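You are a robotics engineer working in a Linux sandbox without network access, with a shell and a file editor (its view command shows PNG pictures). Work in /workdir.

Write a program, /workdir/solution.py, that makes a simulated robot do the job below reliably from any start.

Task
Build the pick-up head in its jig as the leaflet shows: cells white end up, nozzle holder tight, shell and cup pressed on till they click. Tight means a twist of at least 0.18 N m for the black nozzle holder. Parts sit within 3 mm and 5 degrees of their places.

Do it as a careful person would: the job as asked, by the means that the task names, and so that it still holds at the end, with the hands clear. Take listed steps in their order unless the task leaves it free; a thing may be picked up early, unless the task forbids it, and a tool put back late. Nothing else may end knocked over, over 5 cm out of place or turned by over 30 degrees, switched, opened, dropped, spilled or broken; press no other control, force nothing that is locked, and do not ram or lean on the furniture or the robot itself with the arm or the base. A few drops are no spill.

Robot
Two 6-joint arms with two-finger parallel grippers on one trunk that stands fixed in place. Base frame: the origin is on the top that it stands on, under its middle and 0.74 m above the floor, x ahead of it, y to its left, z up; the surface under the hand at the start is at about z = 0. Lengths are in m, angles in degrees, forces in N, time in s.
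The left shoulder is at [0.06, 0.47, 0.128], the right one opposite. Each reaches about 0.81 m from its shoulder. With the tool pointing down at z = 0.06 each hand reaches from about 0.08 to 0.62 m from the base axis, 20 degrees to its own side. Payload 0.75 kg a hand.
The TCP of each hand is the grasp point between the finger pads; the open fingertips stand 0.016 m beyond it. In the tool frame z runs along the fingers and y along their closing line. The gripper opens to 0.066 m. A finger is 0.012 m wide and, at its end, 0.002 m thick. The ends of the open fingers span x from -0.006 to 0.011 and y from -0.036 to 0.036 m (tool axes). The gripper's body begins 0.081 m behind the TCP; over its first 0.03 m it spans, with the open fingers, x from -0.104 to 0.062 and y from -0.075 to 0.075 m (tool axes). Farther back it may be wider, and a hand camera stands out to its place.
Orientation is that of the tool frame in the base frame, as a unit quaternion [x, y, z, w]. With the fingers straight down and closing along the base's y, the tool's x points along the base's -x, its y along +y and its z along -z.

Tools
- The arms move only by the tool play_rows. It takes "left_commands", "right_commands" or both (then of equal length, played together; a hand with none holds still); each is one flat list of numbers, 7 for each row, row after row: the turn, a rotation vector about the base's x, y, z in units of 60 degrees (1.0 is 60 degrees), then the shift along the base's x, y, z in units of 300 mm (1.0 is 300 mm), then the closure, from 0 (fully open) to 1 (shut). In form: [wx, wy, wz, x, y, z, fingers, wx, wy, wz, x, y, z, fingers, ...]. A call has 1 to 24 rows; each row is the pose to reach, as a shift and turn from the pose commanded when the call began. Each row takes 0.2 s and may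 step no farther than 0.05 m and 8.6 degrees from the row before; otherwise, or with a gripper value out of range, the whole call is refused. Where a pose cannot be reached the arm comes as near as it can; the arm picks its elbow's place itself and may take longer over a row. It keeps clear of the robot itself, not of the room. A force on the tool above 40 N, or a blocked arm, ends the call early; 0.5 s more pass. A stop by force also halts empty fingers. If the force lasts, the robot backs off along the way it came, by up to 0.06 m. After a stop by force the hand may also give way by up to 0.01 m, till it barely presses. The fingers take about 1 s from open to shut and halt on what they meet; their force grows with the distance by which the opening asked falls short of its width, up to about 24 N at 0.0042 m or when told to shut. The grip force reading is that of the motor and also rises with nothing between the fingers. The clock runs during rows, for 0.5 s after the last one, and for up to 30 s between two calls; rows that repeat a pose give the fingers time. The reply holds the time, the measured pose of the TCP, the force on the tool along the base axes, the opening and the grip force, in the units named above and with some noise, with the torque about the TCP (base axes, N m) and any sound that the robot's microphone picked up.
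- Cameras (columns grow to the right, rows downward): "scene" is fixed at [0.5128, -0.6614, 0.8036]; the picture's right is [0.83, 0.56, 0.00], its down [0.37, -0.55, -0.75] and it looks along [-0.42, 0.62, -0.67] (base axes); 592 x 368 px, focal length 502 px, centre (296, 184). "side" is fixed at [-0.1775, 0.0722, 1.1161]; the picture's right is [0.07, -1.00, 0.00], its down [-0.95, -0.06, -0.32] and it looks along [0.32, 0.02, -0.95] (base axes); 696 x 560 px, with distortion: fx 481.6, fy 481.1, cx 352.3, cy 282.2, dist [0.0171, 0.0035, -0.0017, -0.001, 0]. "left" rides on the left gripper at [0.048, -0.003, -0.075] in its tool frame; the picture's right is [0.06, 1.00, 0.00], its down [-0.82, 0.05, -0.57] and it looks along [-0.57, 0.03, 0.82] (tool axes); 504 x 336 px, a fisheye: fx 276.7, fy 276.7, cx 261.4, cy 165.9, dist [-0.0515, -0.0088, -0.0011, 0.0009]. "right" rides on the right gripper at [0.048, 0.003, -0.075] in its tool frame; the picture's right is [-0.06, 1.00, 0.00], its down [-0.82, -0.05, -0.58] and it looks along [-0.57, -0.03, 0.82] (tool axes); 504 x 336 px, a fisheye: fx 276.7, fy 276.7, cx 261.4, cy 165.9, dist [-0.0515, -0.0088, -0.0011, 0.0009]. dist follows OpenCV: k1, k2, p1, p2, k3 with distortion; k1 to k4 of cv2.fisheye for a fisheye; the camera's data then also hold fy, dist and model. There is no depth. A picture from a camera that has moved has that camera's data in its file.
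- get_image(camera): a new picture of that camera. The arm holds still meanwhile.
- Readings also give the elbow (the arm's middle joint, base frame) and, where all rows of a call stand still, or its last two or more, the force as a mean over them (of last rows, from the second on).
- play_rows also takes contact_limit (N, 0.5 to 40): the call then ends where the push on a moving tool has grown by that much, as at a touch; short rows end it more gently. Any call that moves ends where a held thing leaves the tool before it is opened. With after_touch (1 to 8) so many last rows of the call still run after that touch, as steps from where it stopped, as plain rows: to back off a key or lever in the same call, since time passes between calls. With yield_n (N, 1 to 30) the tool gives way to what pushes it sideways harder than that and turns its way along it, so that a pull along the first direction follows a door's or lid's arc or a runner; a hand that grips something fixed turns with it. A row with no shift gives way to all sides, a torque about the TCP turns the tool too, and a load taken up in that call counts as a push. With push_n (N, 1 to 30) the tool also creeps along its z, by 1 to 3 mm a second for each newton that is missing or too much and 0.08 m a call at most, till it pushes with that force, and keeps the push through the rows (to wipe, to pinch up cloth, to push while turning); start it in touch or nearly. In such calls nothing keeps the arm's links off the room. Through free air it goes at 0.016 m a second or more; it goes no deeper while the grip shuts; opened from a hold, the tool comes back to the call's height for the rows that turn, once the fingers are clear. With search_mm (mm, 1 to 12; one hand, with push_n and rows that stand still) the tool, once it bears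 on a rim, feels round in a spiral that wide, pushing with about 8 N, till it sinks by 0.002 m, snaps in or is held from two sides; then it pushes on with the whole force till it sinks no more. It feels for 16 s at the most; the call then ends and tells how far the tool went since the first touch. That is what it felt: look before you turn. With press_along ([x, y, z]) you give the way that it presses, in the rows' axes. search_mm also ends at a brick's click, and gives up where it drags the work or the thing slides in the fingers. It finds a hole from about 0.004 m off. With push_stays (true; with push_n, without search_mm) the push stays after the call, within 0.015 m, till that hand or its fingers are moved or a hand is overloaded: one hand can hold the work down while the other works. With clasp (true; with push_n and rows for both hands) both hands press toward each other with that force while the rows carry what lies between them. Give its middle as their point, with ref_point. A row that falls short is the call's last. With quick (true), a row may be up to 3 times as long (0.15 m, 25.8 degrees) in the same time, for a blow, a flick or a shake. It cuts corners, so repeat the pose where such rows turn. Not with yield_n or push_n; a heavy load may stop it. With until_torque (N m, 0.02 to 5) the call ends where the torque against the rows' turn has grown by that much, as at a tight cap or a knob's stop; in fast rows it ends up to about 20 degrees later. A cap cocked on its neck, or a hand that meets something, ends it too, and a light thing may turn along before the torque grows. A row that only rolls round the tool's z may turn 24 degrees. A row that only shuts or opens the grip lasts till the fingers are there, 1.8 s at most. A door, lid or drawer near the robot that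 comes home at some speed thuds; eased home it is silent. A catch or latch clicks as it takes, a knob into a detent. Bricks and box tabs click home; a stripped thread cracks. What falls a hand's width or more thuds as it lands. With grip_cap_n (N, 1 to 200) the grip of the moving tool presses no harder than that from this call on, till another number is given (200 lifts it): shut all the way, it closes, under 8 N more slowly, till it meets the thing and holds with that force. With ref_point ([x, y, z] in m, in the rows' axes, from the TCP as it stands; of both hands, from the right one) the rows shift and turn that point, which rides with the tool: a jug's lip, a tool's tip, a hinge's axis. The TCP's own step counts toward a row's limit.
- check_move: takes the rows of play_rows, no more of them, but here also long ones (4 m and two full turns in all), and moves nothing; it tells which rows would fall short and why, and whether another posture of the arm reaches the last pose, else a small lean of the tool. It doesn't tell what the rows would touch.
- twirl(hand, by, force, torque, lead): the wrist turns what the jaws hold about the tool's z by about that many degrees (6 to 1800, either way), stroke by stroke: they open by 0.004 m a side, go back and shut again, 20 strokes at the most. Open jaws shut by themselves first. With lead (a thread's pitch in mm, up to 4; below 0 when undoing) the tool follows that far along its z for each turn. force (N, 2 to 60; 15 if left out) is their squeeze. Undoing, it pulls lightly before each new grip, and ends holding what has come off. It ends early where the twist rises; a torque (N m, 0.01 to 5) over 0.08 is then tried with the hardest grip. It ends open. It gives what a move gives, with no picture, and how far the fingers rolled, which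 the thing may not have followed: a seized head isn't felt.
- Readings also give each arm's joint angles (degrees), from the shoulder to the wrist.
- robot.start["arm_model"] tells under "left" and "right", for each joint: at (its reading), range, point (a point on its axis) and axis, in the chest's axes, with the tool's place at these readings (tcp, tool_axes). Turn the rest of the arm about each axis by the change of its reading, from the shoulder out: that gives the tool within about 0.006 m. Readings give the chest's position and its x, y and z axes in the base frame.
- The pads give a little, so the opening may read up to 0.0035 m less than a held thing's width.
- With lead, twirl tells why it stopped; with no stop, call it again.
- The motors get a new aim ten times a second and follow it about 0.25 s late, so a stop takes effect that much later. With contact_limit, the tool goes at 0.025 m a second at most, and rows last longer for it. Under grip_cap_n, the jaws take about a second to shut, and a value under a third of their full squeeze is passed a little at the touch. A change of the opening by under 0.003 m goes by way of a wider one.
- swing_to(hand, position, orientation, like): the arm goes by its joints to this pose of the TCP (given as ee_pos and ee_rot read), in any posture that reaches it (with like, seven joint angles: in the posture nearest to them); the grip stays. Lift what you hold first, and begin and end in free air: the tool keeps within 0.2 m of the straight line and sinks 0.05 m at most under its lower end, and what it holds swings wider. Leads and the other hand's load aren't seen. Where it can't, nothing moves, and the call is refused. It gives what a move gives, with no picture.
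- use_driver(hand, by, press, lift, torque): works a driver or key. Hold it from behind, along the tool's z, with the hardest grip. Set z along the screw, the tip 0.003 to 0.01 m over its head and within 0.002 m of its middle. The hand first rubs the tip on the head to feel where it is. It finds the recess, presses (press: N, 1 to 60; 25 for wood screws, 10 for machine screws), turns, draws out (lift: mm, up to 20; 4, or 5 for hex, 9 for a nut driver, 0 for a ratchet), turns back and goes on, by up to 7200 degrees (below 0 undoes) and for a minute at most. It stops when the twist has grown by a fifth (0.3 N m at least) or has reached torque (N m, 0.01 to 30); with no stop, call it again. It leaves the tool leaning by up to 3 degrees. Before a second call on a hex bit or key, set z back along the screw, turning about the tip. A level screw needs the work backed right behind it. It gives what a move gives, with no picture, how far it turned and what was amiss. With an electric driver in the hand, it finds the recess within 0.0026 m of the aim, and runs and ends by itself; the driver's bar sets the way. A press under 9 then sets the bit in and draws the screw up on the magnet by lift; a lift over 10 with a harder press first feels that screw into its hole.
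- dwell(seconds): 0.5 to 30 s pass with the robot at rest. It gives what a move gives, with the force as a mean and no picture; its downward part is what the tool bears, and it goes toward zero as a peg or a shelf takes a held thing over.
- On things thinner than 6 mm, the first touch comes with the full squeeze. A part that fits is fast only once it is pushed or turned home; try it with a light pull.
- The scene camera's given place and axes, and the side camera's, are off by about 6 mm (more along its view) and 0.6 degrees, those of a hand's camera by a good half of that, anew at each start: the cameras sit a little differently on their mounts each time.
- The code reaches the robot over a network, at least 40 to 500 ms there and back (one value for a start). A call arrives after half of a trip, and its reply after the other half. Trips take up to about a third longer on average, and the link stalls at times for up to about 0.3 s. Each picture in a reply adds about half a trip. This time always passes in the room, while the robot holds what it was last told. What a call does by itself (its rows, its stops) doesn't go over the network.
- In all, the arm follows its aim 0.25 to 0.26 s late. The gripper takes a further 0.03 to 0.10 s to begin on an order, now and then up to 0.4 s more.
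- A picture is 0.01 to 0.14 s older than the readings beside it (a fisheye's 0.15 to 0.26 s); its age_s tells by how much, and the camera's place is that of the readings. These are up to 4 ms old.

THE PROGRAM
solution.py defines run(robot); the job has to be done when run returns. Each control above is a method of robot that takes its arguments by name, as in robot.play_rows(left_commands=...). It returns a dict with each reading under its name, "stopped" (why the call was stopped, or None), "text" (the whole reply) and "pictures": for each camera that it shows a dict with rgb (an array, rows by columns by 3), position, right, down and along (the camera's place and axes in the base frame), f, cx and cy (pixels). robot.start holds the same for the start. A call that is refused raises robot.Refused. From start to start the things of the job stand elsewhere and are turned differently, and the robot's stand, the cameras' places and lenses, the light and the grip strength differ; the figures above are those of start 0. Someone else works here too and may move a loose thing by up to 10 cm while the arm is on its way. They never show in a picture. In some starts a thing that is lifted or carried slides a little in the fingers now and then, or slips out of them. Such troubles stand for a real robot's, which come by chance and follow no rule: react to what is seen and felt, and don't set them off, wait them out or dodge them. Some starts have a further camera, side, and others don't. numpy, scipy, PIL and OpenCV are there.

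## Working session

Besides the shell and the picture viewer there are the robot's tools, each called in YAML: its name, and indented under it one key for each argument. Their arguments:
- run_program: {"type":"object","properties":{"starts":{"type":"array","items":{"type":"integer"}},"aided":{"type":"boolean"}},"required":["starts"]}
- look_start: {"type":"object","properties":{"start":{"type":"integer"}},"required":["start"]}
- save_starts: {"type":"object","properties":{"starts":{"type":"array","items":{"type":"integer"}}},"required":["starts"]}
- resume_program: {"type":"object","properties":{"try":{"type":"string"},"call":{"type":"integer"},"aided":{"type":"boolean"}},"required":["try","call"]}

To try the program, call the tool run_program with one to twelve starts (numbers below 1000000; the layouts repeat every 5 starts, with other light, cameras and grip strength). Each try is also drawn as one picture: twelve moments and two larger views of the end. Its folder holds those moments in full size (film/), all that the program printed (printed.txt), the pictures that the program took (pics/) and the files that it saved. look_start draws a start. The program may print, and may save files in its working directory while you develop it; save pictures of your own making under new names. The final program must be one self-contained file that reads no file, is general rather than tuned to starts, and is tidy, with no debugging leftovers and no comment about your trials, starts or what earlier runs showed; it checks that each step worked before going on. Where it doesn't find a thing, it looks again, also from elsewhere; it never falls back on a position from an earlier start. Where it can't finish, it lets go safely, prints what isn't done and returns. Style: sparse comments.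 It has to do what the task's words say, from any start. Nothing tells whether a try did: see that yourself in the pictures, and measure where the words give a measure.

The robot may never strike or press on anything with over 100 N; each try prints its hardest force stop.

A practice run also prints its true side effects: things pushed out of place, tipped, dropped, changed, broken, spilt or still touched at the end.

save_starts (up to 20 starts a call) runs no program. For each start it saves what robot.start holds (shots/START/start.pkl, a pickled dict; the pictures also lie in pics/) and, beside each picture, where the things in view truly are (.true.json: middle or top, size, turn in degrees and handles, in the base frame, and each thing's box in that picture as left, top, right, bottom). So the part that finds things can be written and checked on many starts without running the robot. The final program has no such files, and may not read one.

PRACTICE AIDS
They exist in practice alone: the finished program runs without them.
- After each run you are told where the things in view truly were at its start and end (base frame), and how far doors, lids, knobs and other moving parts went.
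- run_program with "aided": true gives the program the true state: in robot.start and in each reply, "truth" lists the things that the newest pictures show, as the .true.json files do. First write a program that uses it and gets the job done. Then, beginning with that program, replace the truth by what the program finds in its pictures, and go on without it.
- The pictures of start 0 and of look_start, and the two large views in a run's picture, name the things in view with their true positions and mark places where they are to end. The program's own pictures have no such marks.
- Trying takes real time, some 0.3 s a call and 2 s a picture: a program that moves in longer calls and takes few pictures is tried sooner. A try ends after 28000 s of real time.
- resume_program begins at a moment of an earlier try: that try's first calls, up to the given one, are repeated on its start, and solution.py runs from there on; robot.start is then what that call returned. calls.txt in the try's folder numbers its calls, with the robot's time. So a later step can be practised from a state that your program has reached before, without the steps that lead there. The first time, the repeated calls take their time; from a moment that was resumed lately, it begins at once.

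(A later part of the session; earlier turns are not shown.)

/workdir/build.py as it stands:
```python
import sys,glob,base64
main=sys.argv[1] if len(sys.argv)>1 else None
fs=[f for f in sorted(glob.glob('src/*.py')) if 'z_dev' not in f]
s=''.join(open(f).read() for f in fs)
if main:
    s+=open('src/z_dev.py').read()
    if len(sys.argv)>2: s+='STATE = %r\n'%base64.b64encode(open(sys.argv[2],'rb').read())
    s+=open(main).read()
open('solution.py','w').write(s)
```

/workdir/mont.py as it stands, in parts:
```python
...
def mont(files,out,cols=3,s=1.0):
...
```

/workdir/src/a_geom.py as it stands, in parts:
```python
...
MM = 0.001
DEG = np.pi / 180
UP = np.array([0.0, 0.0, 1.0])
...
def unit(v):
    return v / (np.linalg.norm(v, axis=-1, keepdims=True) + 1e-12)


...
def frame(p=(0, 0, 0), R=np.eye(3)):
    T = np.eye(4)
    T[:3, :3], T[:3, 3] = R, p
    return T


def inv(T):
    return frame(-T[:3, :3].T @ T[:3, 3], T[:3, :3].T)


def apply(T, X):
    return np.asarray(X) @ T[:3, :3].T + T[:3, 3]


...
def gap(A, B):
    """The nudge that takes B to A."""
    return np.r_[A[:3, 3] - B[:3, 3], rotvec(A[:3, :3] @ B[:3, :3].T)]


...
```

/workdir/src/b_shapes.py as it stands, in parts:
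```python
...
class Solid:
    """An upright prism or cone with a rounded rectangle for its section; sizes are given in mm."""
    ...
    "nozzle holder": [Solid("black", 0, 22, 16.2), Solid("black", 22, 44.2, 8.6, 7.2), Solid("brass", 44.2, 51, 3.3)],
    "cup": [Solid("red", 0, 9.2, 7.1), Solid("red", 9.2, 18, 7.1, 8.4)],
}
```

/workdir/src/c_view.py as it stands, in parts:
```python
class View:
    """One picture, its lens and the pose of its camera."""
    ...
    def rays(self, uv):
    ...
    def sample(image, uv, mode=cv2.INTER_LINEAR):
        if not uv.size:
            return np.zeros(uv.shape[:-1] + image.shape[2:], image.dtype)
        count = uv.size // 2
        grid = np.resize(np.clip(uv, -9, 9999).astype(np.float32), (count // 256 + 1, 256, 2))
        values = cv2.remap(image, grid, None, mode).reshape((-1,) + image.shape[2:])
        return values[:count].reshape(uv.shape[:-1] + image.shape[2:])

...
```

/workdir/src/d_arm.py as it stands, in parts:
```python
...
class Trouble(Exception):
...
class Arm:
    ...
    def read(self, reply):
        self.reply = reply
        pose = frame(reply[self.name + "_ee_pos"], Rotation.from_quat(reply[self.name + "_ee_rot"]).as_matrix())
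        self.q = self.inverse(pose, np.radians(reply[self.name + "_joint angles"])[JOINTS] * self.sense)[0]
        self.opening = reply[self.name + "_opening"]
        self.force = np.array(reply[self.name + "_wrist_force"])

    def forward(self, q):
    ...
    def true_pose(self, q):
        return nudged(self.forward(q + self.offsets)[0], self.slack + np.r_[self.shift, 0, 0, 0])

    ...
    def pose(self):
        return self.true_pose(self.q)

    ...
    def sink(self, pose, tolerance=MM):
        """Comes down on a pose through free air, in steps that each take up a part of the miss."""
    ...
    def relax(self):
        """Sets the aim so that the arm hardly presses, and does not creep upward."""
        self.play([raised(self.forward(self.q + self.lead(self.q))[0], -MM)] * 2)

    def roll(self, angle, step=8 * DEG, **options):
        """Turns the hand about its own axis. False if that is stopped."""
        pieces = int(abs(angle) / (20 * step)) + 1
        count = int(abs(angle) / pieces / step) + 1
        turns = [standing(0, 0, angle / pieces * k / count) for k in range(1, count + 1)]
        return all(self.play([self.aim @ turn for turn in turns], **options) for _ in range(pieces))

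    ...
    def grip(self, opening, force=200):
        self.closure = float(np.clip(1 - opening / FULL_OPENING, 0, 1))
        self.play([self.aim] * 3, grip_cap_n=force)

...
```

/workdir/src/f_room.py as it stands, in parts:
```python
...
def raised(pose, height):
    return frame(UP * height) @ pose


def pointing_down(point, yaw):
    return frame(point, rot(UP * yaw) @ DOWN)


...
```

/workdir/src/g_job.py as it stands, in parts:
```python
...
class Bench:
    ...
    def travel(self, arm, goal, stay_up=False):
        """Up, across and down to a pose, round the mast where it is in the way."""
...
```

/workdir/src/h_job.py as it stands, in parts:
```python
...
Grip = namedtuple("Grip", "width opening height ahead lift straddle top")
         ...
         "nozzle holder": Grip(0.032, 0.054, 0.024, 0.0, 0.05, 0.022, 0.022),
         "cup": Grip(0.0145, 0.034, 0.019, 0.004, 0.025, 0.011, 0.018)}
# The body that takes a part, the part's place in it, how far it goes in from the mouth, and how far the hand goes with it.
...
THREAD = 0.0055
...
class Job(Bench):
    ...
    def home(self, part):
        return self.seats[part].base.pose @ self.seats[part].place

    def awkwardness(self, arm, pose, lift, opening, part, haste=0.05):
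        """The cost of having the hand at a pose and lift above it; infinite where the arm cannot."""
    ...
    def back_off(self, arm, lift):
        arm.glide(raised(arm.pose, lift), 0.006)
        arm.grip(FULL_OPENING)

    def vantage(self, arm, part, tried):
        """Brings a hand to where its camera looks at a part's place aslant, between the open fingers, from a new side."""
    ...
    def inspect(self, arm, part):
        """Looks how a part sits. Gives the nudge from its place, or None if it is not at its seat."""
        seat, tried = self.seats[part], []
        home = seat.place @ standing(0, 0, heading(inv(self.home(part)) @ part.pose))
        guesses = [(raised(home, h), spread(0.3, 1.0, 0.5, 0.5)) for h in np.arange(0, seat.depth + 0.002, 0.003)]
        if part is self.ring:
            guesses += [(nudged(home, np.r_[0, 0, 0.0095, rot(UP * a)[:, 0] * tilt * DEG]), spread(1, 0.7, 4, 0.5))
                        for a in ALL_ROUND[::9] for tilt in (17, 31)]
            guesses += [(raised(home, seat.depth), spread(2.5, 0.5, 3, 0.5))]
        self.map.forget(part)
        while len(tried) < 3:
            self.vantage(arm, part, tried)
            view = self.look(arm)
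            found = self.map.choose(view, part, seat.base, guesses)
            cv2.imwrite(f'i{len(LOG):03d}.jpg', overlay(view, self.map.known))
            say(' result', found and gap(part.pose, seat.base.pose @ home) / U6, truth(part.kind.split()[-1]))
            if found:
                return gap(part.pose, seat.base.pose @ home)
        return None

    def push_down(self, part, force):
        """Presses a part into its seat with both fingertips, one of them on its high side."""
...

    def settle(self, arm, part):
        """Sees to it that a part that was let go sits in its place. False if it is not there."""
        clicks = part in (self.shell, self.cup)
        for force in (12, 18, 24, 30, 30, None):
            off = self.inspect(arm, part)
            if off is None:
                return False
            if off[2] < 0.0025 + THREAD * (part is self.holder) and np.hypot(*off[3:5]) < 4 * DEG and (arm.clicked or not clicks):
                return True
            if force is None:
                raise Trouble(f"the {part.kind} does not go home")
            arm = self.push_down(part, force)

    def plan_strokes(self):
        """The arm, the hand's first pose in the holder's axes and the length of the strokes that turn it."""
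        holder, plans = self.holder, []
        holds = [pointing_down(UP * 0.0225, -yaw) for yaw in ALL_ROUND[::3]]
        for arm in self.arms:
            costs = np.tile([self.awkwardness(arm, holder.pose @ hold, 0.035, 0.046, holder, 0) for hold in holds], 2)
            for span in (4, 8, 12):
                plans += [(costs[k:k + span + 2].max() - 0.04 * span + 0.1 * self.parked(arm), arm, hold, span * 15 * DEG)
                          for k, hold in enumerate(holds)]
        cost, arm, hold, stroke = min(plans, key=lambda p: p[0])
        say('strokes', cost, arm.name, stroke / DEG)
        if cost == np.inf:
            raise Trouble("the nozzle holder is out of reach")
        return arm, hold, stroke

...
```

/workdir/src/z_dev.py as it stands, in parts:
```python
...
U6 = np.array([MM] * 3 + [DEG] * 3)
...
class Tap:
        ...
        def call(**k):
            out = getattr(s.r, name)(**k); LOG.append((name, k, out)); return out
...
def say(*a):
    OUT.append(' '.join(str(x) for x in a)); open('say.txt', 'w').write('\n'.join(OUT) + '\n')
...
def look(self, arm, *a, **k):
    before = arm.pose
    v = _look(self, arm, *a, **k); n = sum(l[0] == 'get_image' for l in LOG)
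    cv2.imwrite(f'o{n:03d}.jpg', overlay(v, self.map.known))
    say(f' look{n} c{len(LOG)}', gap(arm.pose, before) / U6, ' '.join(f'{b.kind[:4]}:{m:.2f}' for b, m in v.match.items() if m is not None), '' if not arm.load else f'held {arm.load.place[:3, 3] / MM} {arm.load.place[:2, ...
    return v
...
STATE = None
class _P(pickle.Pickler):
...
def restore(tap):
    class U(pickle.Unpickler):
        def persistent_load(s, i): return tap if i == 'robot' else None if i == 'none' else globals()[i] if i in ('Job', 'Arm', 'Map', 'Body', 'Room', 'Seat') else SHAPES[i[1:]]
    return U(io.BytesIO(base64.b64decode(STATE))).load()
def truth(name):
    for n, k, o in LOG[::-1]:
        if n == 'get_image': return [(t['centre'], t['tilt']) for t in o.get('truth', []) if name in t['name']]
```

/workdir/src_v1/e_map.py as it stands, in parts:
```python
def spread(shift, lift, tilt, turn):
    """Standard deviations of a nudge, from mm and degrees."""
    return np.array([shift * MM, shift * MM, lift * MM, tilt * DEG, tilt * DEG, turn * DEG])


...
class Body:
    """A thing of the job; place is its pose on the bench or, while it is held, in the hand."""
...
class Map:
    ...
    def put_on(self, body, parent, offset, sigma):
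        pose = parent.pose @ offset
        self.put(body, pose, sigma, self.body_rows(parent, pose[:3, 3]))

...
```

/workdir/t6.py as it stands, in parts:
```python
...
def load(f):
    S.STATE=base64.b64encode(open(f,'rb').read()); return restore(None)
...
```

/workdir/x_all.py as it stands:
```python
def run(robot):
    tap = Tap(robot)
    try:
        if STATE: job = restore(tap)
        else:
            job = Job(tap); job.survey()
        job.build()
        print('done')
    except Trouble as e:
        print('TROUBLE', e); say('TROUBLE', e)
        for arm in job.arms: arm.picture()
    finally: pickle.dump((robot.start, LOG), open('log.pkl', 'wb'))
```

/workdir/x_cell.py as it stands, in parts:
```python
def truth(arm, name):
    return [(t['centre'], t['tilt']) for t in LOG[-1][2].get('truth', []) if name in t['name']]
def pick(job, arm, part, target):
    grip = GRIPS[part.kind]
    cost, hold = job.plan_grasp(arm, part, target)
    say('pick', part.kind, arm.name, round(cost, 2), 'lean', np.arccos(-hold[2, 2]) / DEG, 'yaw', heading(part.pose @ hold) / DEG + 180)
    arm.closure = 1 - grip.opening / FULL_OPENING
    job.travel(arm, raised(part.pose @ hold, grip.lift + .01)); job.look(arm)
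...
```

View /workdir/runs/033_start0/film.png

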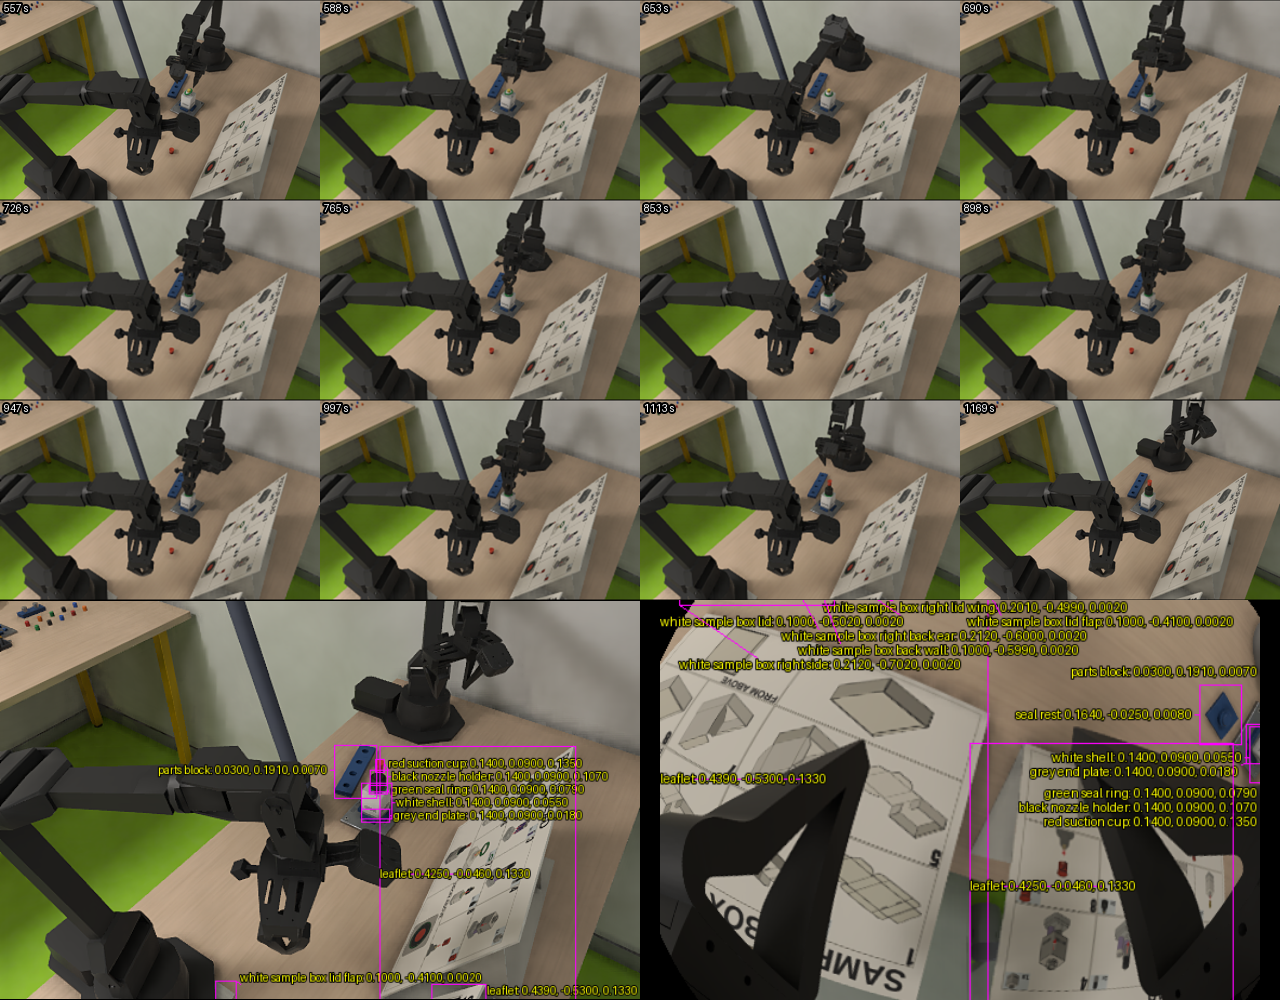

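```bash
cd /workdir && python3 - <<'E'
import pickle
start,LOG=pickle.load(open('runs/033_start0/log.pkl','rb'))
last=None
for i,(n,k,o) in enumerate(LOG):
    if i>235:
        t=[(t['name'][:9],t['centre'],t['tilt']) for t in o.get('truth',[]) if any(x in t['name'] for x in ('cup','holder','shell'))]
        if t!=last: print(i,n,t)
        last=t
print([t for t in LOG[-1][2].get('truth',[]) if 'cup' in t['name']])
E
awk '/checkpoint 7/{f=1} f' runs/033_start0/say.txt | grep "look" | cut -c1-200; ls runs/033_start0/*.jpg | tail -14
```

```text
236 play_rows [('white she', [0.14, 0.09, 0.055], 0), ('black noz', [0.14, 0.09, 0.107], 0), ('red sucti', [0.211, -0.146, 0.009], 0)]
255 play_rows [('white she', [0.14, 0.09, 0.055], 0), ('black noz', [0.14, 0.09, 0.107], 0), ('red sucti', [0.211, -0.146, 0.009], 1)]
256 play_rows [('white she', [0.14, 0.09, 0.055], 0), ('black noz', [0.14, 0.09, 0.107], 0), ('red sucti', [0.211, -0.147, 0.035], 1)]
258 play_rows [('white she', [0.14, 0.09, 0.055], 0), ('black noz', [0.14, 0.09, 0.107], 0), ('red sucti', [0.14, 0.089, 0.169], 2)]
259 get_image [('white she', [0.14, 0.09, 0.055], 0), ('black noz', [0.14, 0.09, 0.107], 0), ('red sucti', [0.14, 0.089, 0.168], 2)]
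260 play_rows [('white she', [0.14, 0.09, 0.055], 0), ('black noz', [0.14, 0.09, 0.107], 0), ('red sucti', [0.14, 0.089, 0.161], 2)]
262 play_rows [('white she', [0.14, 0.09, 0.055], 0), ('black noz', [0.14, 0.09, 0.107], 0), ('red sucti', [0.141, 0.088, 0.154], 2)]
263 play_rows [('white she', [0.14, 0.09, 0.055], 0), ('black noz', [0.14, 0.09, 0.107], 0), ('red sucti', [0.142, 0.088, 0.15], 1)]
265 play_rows [('white she', [0.14, 0.09, 0.055], 0), ('black noz', [0.14, 0.09, 0.107], 0), ('red sucti', [0.142, 0.088, 0.146], 1)]
266 play_rows [('white she', [0.14, 0.09, 0.055], 0), ('black noz', [0.14, 0.09, 0.107], 0), ('red sucti', [0.141, 0.089, 0.144], 1)]
267 play_rows [('white she', [0.14, 0.09, 0.055], 0), ('black noz', [0.14, 0.09, 0.107], 0), ('red sucti', [0.139, 0.088, 0.143], 1)]
268 play_rows [('white she', [0.14, 0.09, 0.055], 0), ('black noz', [0.14, 0.09, 0.107], 0), ('red sucti', [0.139, 0.088, 0.142], 1)]
270 play_rows [('white she', [0.14, 0.09, 0.055], 0), ('black noz', [0.14, 0.09, 0.107], 0), ('red sucti', [0.14, 0.088, 0.142], 1)]
271 play_rows [('white she', [0.14, 0.09, 0.055], 0), ('black noz', [0.14, 0.09, 0.107], 0), ('red sucti', [0.142, 0.088, 0.141], 1)]
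272 play_rows [('white she', [0.14, 0.09, 0.055], 0), ('black noz', [0.14, 0.09, 0.107], 0), ('red sucti', [0.142, 0.087, 0.141], 1)]
274 play_rows [('white she', [0.14, 0.09, 0.055], 0), ('black noz', [0.14, 0.089, 0.107], 0), ('red sucti', [0.142, 0.086, 0.141], 1)]
275 play_rows [('white she', [0.14, 0.09, 0.055], 0), ('black noz', [0.14, 0.09, 0.106], 0), ('red sucti', [0.142, 0.087, 0.141], 1)]
277 play_rows [('white she', [0.14, 0.091, 0.055], 1), ('black noz', [0.139, 0.092, 0.107], 1), ('red sucti', [0.141, 0.089, 0.14], 6)]
278 play_rows [('white she', [0.14, 0.09, 0.055], 0), ('black noz', [0.139, 0.091, 0.107], 0), ('red sucti', [0.14, 0.09, 0.135], 7)]
279 play_rows [('white she', [0.14, 0.09, 0.055], 0), ('black noz', [0.14, 0.091, 0.107], 0), ('red sucti', [0.14, 0.09, 0.135], 7)]
280 play_rows [('white she', [0.14, 0.09, 0.055], 0), ('black noz', [0.14, 0.09, 0.107], 0), ('red sucti', [0.14, 0.09, 0.135], 6)]
[{'name': 'red suction cup', 'centre': [0.14, 0.09, 0.135], 'size': [0.016, 0.016, 0.018], 'yaw': 114.0, 'tilt': 6, 'foot_top_z': [0.125, 0.145]}]
 look15 c242 [ 0.82 -0.39 -0.6  -0.2  -0.19 -0.04] cup:0.82 
 look16 c244 [-0.34 -0.8  -1.08  0.03 -0.02 -0.  ] cup:0.97 
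 look17 c247 [-0.1  -0.69 -0.7   0.06  0.    0.02] cup:0.96 
 look18 c258 [ 0.01  0.04  0.04  0.    0.   -0.  ] cup:0.97 held [ 9.91  0.1  15.01] [-20.65  -0.08]
 look19 c260 [-0.1   0.73  1.45  0.06 -0.08  0.08] cup:0.97 jig:0.96 nozz:0.79 seal:1.00 held [10.25  0.09 14.75] [-21.23  -0.06]
 look20 c262 [ 0.36  0.13  0.07 -0.01  0.05 -0.06] cup:0.97 jig:0.92 nozz:0.75 seal:0.92 held [10.38  0.1  14.61] [-21.63  -0.06]
 look21 c265 [ 0.04  0.2  -0.03  0.03  0.07  0.02] cup:0.88 jig:0.95 nozz:0.74 seal:0.88 held [10.55  0.1  14.45] [-21.73  -0.06]
 look22 c285 [ 0.22  0.01  0.23 -0.07 -0.08  0.01] rack:0.85 jig:0.93 shel:0.81 nozz:0.48 seal:0.85 
runs/033_start0/o009.jpg
runs/033_start0/o010.jpg
runs/033_start0/o011.jpg
runs/033_start0/o012.jpg
runs/033_start0/o013.jpg
runs/033_start0/o014.jpg
runs/033_start0/o015.jpg
runs/033_start0/o016.jpg
runs/033_start0/o017.jpg
runs/033_start0/o018.jpg
runs/033_start0/o019.jpg
runs/033_start0/o020.jpg
runs/033_start0/o021.jpg
runs/033_start0/o022.jpg
```

```bash
cd /workdir && cat mont.py | head -20; python3 - <<'E'
import cv2,numpy as np,pickle
start,LOG=pickle.load(open('runs/033_start0/log.pkl','rb'))
ims=[o['pictures']['left']['rgb'][:,:,::-1] for n,k,o in LOG if n=='get_image']
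out=[]
for n in (17,19,21,22):
    o=cv2.imread(f'runs/033_start0/o{n:03d}.jpg'); r=cv2.resize(ims[n-1],None,fx=2,fy=2,interpolation=cv2.INTER_CUBIC)
    sl=np.s_[200:520,380:660]
    out.append(np.vstack([cv2.resize(r[sl],None,fx=1.4,fy=1.4),cv2.resize(o[sl],None,fx=1.4,fy=1.4)]))
cv2.imwrite('v/cup.png',np.hstack(out))
E
```

```text
import cv2,sys,numpy as np,glob
def mont(files,out,cols=3,s=1.0):
    ims=[cv2.imread(f) if isinstance(f,str) else f for f in files]
    h=max(i.shape[0] for i in ims); w=max(i.shape[1] for i in ims)
    o=[]
    for f,i in zip(files,ims):
        c=np.zeros((h,w,3),np.uint8); c[:i.shape[0],:i.shape[1]]=i
        if s!=1: c=cv2.resize(c,None,fx=s,fy=s,interpolation=cv2.INTER_CUBIC if s>1 else cv2.INTER_AREA)
        if isinstance(f,str): cv2.putText(c,f.split('/')[-1][:-4],(3,14),0,0.5,(0,255,255),1)
        o.append(c)
    while len(o)%cols: o.append(o[0]*0)
    cv2.imwrite(out,np.vstack([np.hstack(o[i:i+cols]) for i in range(0,len(o),cols)]))
if __name__=='__main__':
    mont(sys.argv[4:],sys.argv[1],int(sys.argv[2]),float(sys.argv[3]))
```

View /workdir/v/cup.png

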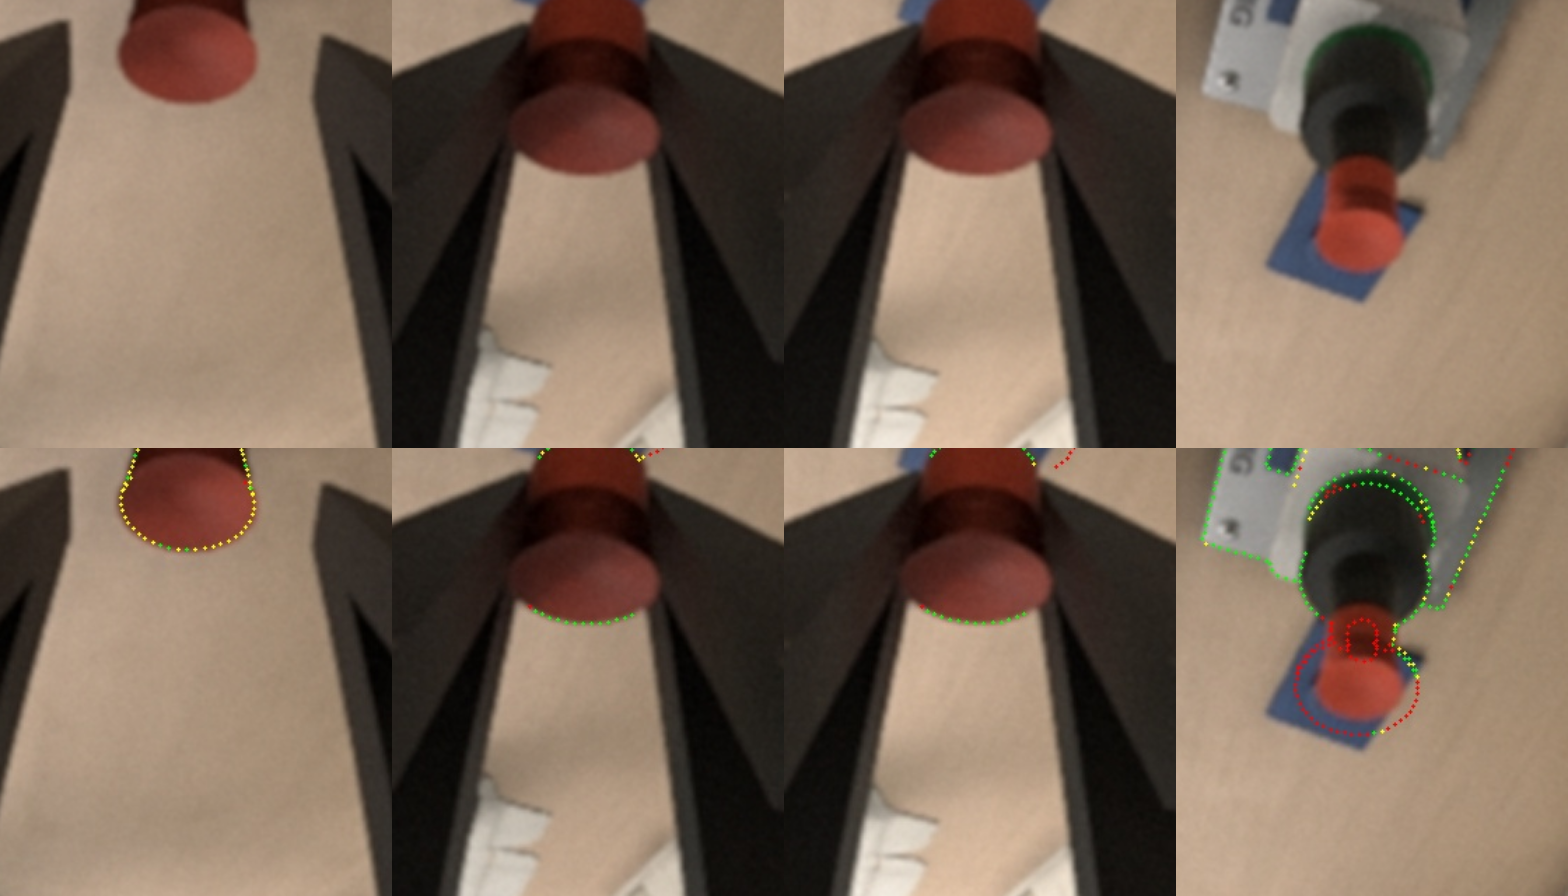

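```bash
cd /workdir && cat t6.py; python3 - <<'E'
import cv2,numpy as np,pickle,glob
out=[]
def crop(im,s=60):
    f=im.astype(float); m=((f[...,2]>1.9*f[...,1])&(f[...,2]>50)).astype(np.uint8)
    n,l,st,c=cv2.connectedComponentsWithStats(m)
    if n<2: return None
    k=st[1:,4].argmax()+1
    if st[k,4]<150: return None
    x,y=c[k].astype(int); s=int(max(st[k,2],st[k,3])*0.7)
    return cv2.resize(cv2.getRectSubPix(np.ascontiguousarray(im),(2*s,2*s),(int(x),int(y))),(380,380),interpolation=cv2.INTER_CUBIC)
start,LOG=pickle.load(open('runs/033_start0/log.pkl','rb'))
ims=[o['pictures']['left']['rgb'][:,:,::-1] for n,k,o in LOG if n=='get_image']
for n in (15,16,17,18): out.append(crop(ims[n-1]))
for r in ('031_start0','031_start1'):
    start,LOG=pickle.load(open(f'runs/{r}/log.pkl','rb'))
    ims=[list(o['pictures'].values())[0]['rgb'][:,:,::-1] for n,k,o in LOG if n=='get_image']
    cs=[c for c in map(crop,ims[:10]) if c is not None]; out+=cs[:2]
import mont; mont.mont(out,'v/cup.png',4)
E
```

```text
import solution as S, base64, sys, numpy as np
from solution import *
def load(f):
    S.STATE=base64.b64encode(open(f,'rb').read()); return restore(None)
if __name__=='__main__':
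  for f in sys.argv[1:]:
    job=load(f); print(job.room.foot)
    for b in job.map.known: print(b.kind,b.pose[:3,3]/MM,round(heading(b.pose)/DEG))
```

View /workdir/v/cup.png

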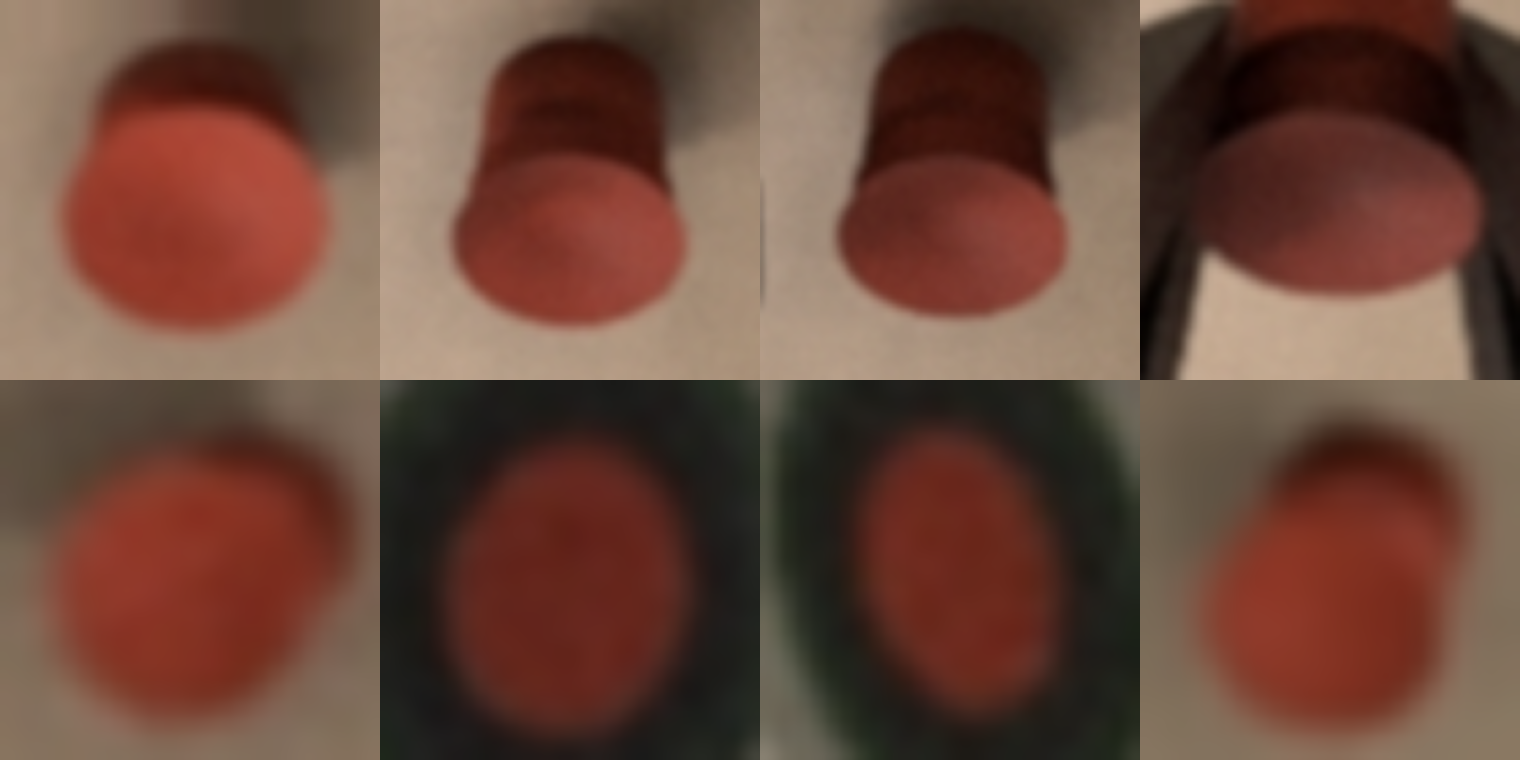

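```bash
cd /workdir && cat > t12.py <<'E'
from t6 import *
import pickle
from scipy.optimize import least_squares
job=load('runs/033_start0/state_7.pkl'); arm=job.arms[0]
start,LOG=pickle.load(open('runs/033_start0/log.pkl','rb'))
idx=[i for i,l in enumerate(LOG) if l[0]=='get_image']
def view(n):
    i=idx[n-1]; arm.read(LOG[i-1][2]); v=View(LOG[i][2]['pictures']['left']); v.arm,v.q,v.opening=arm,arm.q,arm.opening
    v.pose=arm.true_pose(arm.q)@arm.mount; return v
def contour(v):
    f=cv2.resize(v.rgb.astype(np.float32),None,fx=6,fy=6,interpolation=cv2.INTER_CUBIC); f=cv2.GaussianBlur(f,(0,0),2)
    m=((f[...,0]>1.9*f[...,1])&(f[...,0]>25)).astype(np.uint8)
    c=max(cv2.findContours(m,0,1)[0],key=len)[:,0].astype(float)
    t=np.roll(c,-12,0)-np.roll(c,12,0); n=unit(np.c_[-t[:,1],t[:,0]]); c,n=c[::12],n[::12]
    s=np.arange(-18,18.1,0.5); g=View.sample(f[...,1]+f[...,2],c[:,None]+s[:,None]*n[:,None]); d=abs(np.diff(g,axis=1))**3
    o=(d*(s[1:]-.25)).sum(1)/d.sum(1)
    return (c+o[:,None]*n+.5)/6-.5
V=[view(n) for n in (15,16,17)]; C=[contour(v) for v in V]
for v in V: print(v.pose[:3,3]/MM)
def prof(p):
    rf,zf,rm,zm,rl,H=p; z=np.r_[np.linspace(0,zf,6),np.linspace(zf,zm,5),np.linspace(zm,H,8)]
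    return z,np.interp(z,[0,zf,zm,H],[rf,rf,rm,rl])
def res(p,fix):
    z,r=prof(p[3:9]); out=[]
    for k,(v,c) in enumerate(zip(V,C)):
        ray=v.rays(c); e=v.pose[:3,3]/MM-np.r_[p[:2]+p[9+2*k:11+2*k],p[2]]
        P=e[:2]+ray[:,None,:2]*((z-e[2])/ray[:,2:3])[...,None]
        out.append((np.linalg.norm(P,axis=-1)-r).min(1)*100/np.linalg.norm(e)/0.1)
    return np.r_[np.concatenate(out),p[9:]/0.3*3,(p[4]-9)/1,(p[6]-15)/1,(p[8]-18)/fix]
for fix in (1e-2,3):
    r=least_squares(res,np.r_[211,-146,0,7.1,9,7.3,15,8.6,18,np.zeros(6)],loss='soft_l1',args=(fix,)); print(r.x,np.sqrt(np.mean(r.fun**2)))
E
python3 t12.py
```

```text
[199.24 -83.59 162.87]
[202.44 -77.7  100.37]
[203.11 -80.08  89.21]
[ 215.12 -149.81    1.58    7.61    9.28    8.35   15.72    8.93   18.     -0.51   -0.03    0.01   -0.03    0.23    0.07] 1.1918181343371594
[ 215.14 -149.93    1.34    7.61    9.13    8.37   15.77    8.94   18.09   -0.52    0.01    0.01   -0.05    0.23    0.03] 1.1871207758889581
```

```bash
cd /workdir && python3 - <<'E'
p='src/b_shapes.py'; s=open(p).read()
s=s.replace('[Solid("red", 0, 9.2, 7.1), Solid("red", 9.2, 18, 7.1, 8.4)]','[Solid("red", 0, 9.2, 7.55), Solid("red", 9.2, 18, 7.55, 8.85)]')
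open(p,'w').write(s)
p='src/h_job.py'; s=open(p).read()
s=s.replace('''        guesses = [(raised(home, h), spread(0.3, 1.0, 0.5, 0.5)) for h in np.arange(0, seat.depth + 0.002, 0.003)]
''','''        guesses = [(raised(home, h), spread(0.3, 1.0, 0.5, 0.5)) for h in np.arange(0, seat.depth + 0.002, 0.003)]
        if part is self.cup:
            guesses = [(home, spread(0.3, 0.3, 4, 0.5)), (raised(home, seat.depth), spread(1, 0.7, 5, 0.5))]
''')
open(p,'w').write(s)
p='src/z_dev.py'; s=open(p).read()
s=s.replace('''    for n, k, o in LOG[::-1]:
        if n == 'get_image': return [(t['centre'], t['tilt']) for t in o.get('truth', []) if name in t['name']]
''','''    return [(t['centre'], t['tilt']) for t in LOG[-1][2].get('truth', []) if name in t['name']]
def resync(job, robot):
    for a in job.arms:
        a.read(robot.start); T = a.forward(a.q)[0]
        a.read(a.call('swing_to', hand=a.name, position=T[:3, 3].tolist(), orientation=Rotation.from_matrix(T[:3, :3]).as_quat().tolist())); a.aim = T
''')
s=s.replace('''    return U(io.BytesIO(base64.b64decode(STATE))).load()
''','''    job = U(io.BytesIO(base64.b64decode(STATE))).load()
    for b in job.map.bodies: b.radius = Body(b.kind).radius
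    return job
''')
open(p,'w').write(s)
E
cat > x_cup.py <<'E'
def run(robot):
    tap = Tap(robot)
    try:
        job = restore(tap); part = job.cup; resync(job, robot); arm = job.arms[0]
        seat = job.seats[part]
        job.map.put_on(part, seat.base, seat.place, spread(0.3, 0.3, 4, 0.5))
        def survey():
            tried = []
            job.map.put_on(part, seat.base, seat.place, spread(0.3, 0.3, 4, 0.5))
            for k in range(3):
                job.vantage(arm, part, tried); job.look(arm)
                say('tilt', tried[-1] / DEG, gap(part.pose, job.home(part)) / U6, truth('cup'))
        survey()
        job.push_down(part, 18); say(truth('cup'), arm.heard)
        survey()
        lean = part.pose[:2, 2]; yaw = np.arctan2(lean[1], lean[0]) + np.pi / 2
        T = min((pointing_down(apply(job.home(part), UP * 0.019), yaw + k * np.pi) @ frame([-0.004, 0, 0]) for k in (0, 1)), key=lambda T: job.awkwardness(arm, T, 0.03, 0.03, part))
        hold = inv(job.home(part)) @ T
        arm.closure = 0.5; job.travel(arm, raised(T, 0.03)); job.look(arm)
        arm.sink(raised(job.home(part) @ hold, 0.01)); job.look(arm); arm.sink(job.home(part) @ hold, 0.7 * MM); arm.relax()
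        say('before', truth('cup')); arm.grip(0); say('gripped', truth('cup'), arm.opening); arm.grip(0.03); say('open', truth('cup'))
        job.back_off(arm, 0.03); survey()
    except Trouble as e:
        print('TROUBLE', e); say('TROUBLE', e)
    finally: pickle.dump((robot.start, LOG), open('log.pkl', 'wb'))
E
python3 build.py x_cup.py runs/033_start0/state_7.pkl; sed -n '772,778p' runs/033_start0/calls.txt | cut -c1-100
```

```text
772 1108.9 s play_rows
773 1110.8 s play_rows
774 1113.2 s play_rows
775 1113.3 s get_image
776 1117.5 s play_rows
777 1119.0 s play_rows
778 1121.6 s play_rows
```

resume_program:
  try: "033_start0"
  call: 775
  aided: true

```text
start 0: the program ran to its end; ended at 1202 s after 59 calls; force stops 0; side effects: none; picture: runs/034_start0/film.png
truly, at the start (base frame, m): purple cell middle [0.015, 0.256, 0.029], turned 103.0 degrees; purple cell middle [0.026, 0.212, 0.029], turned 103.0 degrees; small air pump middle [0.036, 0.168, 0.03], turned 103.0 degrees; yellow filter middle [0.046, 0.124, 0.016], turned 103.0 degrees; green seal ring middle [0.171, -0.023, 0.015], turned 82.0 degrees; white shell middle [0.164, 0.212, 0.035], turned -95.0 degrees; black nozzle holder middle [0.117, -0.131, 0.026], turned 128.0 degrees; red suction cup middle [0.211, -0.146, 0.009], turned 115.0 degrees; leaflet middle [0.439, -0.53, 0.133], turned -90.0 degrees; white sample box right lid wing middle [0.201, -0.499, 0.002], turned to 0.0 degrees (shut 90.0, open 0.0); white sample box right back ear middle [0.212, -0.6, 0.002], turned to 0.0 degrees (shut 90.0, open 0.0); white sample box right side middle [0.212, -0.702, 0.002], turned to -0.0 degrees (shut 90.0, open 0.0); white sample box lid middle [0.1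, -0.502, 0.002], turned to -0.0 degrees (shut 90.0, open 0.0); white sample box lid flap middle [0.1, -0.41, 0.002], turned to 0.0 degrees (shut 90.0, open 0.0); white sample box back wall middle [0.1, -0.599, 0.002], turned to -0.0 degrees (shut 90.0, open 0.0); grey end plate middle [0.14, 0.09, 0.018], turned -90.0 degrees
truly, at the end (base frame, m): green seal ring middle [0.141, 0.09, 0.079], turned 85.0 degrees; white shell middle [0.14, 0.09, 0.055], turned -91.0 degrees; black nozzle holder middle [0.14, 0.09, 0.107], turned 127.0 degrees; red suction cup middle [0.14, 0.09, 0.134], turned 114.0 degrees; grey end plate middle [0.14, 0.09, 0.018], turned -91.0 degrees; seal rest middle [0.164, -0.025, 0.008], turned -98.0 degrees; parts block middle [0.03, 0.191, 0.007], turned -77.0 degrees; leaflet middle [0.439, -0.53, 0.133], turned -90.0 degrees; white sample box right lid wing middle [0.201, -0.499, 0.002], turned to 0.0 degrees (shut 90.0, open 0.0); leaflet middle [0.425, -0.046, 0.133], turned -83.0 degrees; white sample box lid flap middle [0.1, -0.41, 0.002], turned to 0.0 degrees (shut 90.0, open 0.0); white sample box lid middle [0.1, -0.502, 0.002], turned to -0.0 degrees (shut 90.0, open 0.0); white sample box right back ear middle [0.212, -0.6, 0.002], turned to 0.0 degrees (shut 90.0, open 0.0); white sample box back wall middle [0.1, -0.599, 0.002], turned to -0.0 degrees (shut 90.0, open 0.0); white sample box right side middle [0.212, -0.702, 0.002], turned to -0.0 degrees (shut 90.0, open 0.0)
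truly, parts that move: white sample box right lid wing turns from 90 (shut) to 0 (open) degrees: 0 at the start, 0 to 0 on the way, 0 at the end; white sample box right back ear turns from 90 (shut) to 0 (open) degrees: 0 at the start, 0 to 0 on the way, 0 at the end; white sample box right side turns from 90 (shut) to 0 (open) degrees: -0 at the start, -0 to -0 on the way, -0 at the end; white sample box lid turns from 90 (shut) to 0 (open) degrees: -0 at the start, -0 to -0 on the way, -0 at the end; white sample box lid flap turns from 90 (shut) to 0 (open) degrees: 0 at the start, 0 to 0 on the way, 0 at the end; white sample box back wall turns from 90 (shut) to 0 (open) degrees: -0 at the start, -0 to -0 on the way, -0 at the end
```

```bash
cd /workdir; grep -v "  sink" runs/034_start0/say.txt | cut -c1-190 | sed 's/None |//g; s/  */ /g; s/\(\.[0-9][0-9]\)[0-9]\{4,\}/\1/g'
```

```text
 look1 c4 [ 0.91 -0.4 -0.03 -0.1 -0.17 -0.1 ] rack:1.00 jig:0.97 shel:0.91 nozz:0.75 seal:0.91 cup:0.94 
tilt 104.99 [-0.07 -0.08 0.11 6.02 1.63 0. ] [([0.14, 0.089, 0.135], 7)]
 look2 c6 [-0.5 -0.1 -0.46 0.07 0.31 0.03] rack:0.95 jig:0.90 shel:0.76 nozz:0.73 seal:0.92 cup:0.88 
tilt 44.99 [-0.18 0.09 0.43 4.95 0.96 0.04] [([0.14, 0.089, 0.135], 7)]
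 look3 c8 [-0.46 0.57 -0.23 0.4 -0.03 0.02] jig:0.88 rack:1.00 shel:0.96 nozz:0.85 seal:0.91 cup:0.96 
tilt -15.00 [-0.2 0.25 0.65 5.27 0.88 0.04] [([0.14, 0.089, 0.135], 7)]
push cup 0.12 left 94.36 hung False 0.00
 look4 c10 [-0.05 -0.23 -0.3 -0.12 -0.03 -0.05] jig:0.91 rack:0.98 shel:0.85 nozz:0.80 seal:1.00 cup:0.93 
 step [ 0.05 -0.44 4.78] [-0.7 3.2 -0.3] 
 step [-0.12 -1.94 4.18] [ 1.4 -2.6 1.7] 
 step [-0.33 -1.34 2.13] [-0.1 -2.7 2.2] 
 step [-0.52 -0.47 0.82] [ 1.4 -5.2 7.4] 
 press [-4.31 -0.86 17.2 ] [ 1.1 -3. 7.1] 
 press [-4.31 -0.47 16.7 ] [ 0.4 -2.7 11.4] 
 press [-4.5 -0.47 16.73] [-0.5 0.4 13.5] 
 press [-4.42 -0.35 16.59] [-0.7 -1.6 15.8] 
 press [-4.42 -0.05 16.69] [ 1.6 -4.5 17.1] 
 press [-4.32 -0.06 16.69] [-0.1 -3.2 20.7] 
[([0.14, 0.09, 0.134], 0)] []
 look5 c35 [ 0.01 0.17 0.27 -0.08 0.07 0.03] jig:0.92 rack:0.93 shel:0.83 nozz:0.88 seal:0.89 cup:0.98 
tilt 15.00 [ 0.01 0.15 0.02 0.39 -2.31 0. ] [([0.14, 0.09, 0.134], 0)]
 look6 c37 [ 0.54 -0.51 0.39 -0.18 -0.27 0.06] rack:0.98 jig:0.94 shel:0.81 nozz:0.80 seal:0.91 cup:1.00 
tilt 75.0 [-0.13 0.15 0.09 0.2 -0.3 0. ] [([0.14, 0.09, 0.134], 0)]
 look7 c39 [ 0.67 0.14 0.01 -0.06 -0.37 -0.08] rack:0.98 jig:0.82 shel:0.84 nozz:0.61 seal:0.67 cup:0.96 
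tilt 135.0 [-0.07 0.15 0.26 0.08 0.01 0.01] [([0.14, 0.09, 0.134], 0)]
 look8 c41 [ 0.54 0.63 -0.06 0.13 0.03 -0.07] jig:0.89 shel:0.75 nozz:0.56 seal:1.00 cup:0.96 
 look9 c45 [ 0.02 0.02 -0.35 -0.02 0.07 0.02] jig:0.95 shel:0.88 nozz:0.64 seal:1.00 cup:0.90 
before [([0.14, 0.09, 0.134], 0)]
gripped [([0.14, 0.089, 0.134], 0)] 0.0147
open [([0.14, 0.09, 0.134], 0)]
 look10 c55 [-0.01 -0.01 0.22 0.02 -0.07 0.08] rack:0.92 jig:0.94 shel:0.92 nozz:0.73 seal:0.77 cup:0.98 
tilt 165.0 [-0.06 0.09 -0.03 -0.49 0.96 0. ] [([0.14, 0.09, 0.134], 0)]
 look11 c57 [-0.65 -0.47 0.22 -0.25 0.21 0.04] rack:0.97 jig:0.94 shel:0.82 nozz:0.83 seal:0.80 cup:0.90 
tilt 104.99 [-0.05 0.06 0.14 -0.49 0.05 0. ] [([0.14, 0.09, 0.134], 0)]
 look12 c59 [-0.79 0.38 -0.3 0.13 0.29 -0.08] rack:0.99 jig:0.85 shel:0.81 nozz:0.78 seal:0.88 cup:0.94 
tilt 44.99 [-0.07 0.08 0.26 -0.6 -0.41 0.01] [([0.14, 0.09, 0.134], 0)]
```

```bash
cd /workdir && python3 - <<'E'
p='src/h_job.py'; s=open(p).read()
a=s.index('    def settle(self, arm, part):'); b=s.index('    def plan_strokes(self):')
s=s[:a]+'''    def settle(self, arm, part):
        """Sees to it that a part that was let go sits in its place. False if it is not there."""
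        fast = arm.clicked or part not in (self.shell, self.cup)
        # The cup can click on askew, so it always gets one more push.
        level = part is not self.cup
        for force in (15, 18, 24, 30, 30, None):
            off = self.inspect(arm, part)
            if off is None:
                return False
            if off[2] < 0.0025 + THREAD * (part is self.holder) and np.hypot(*off[3:5]) < 4 * DEG and fast and level:
                return True
            if force is None:
                raise Trouble(f"the {part.kind} does not go home")
            arm = self.push_down(part, force)
            level, fast = level or fast, fast or arm.clicked or force >= 30

'''+s[b:]
s=s.replace('"cup": Grip(0.0145,','"cup": Grip(0.0147,')
open(p,'w').write(s)
E
python3 build.py x_all.py
```

```text
(no output)
```

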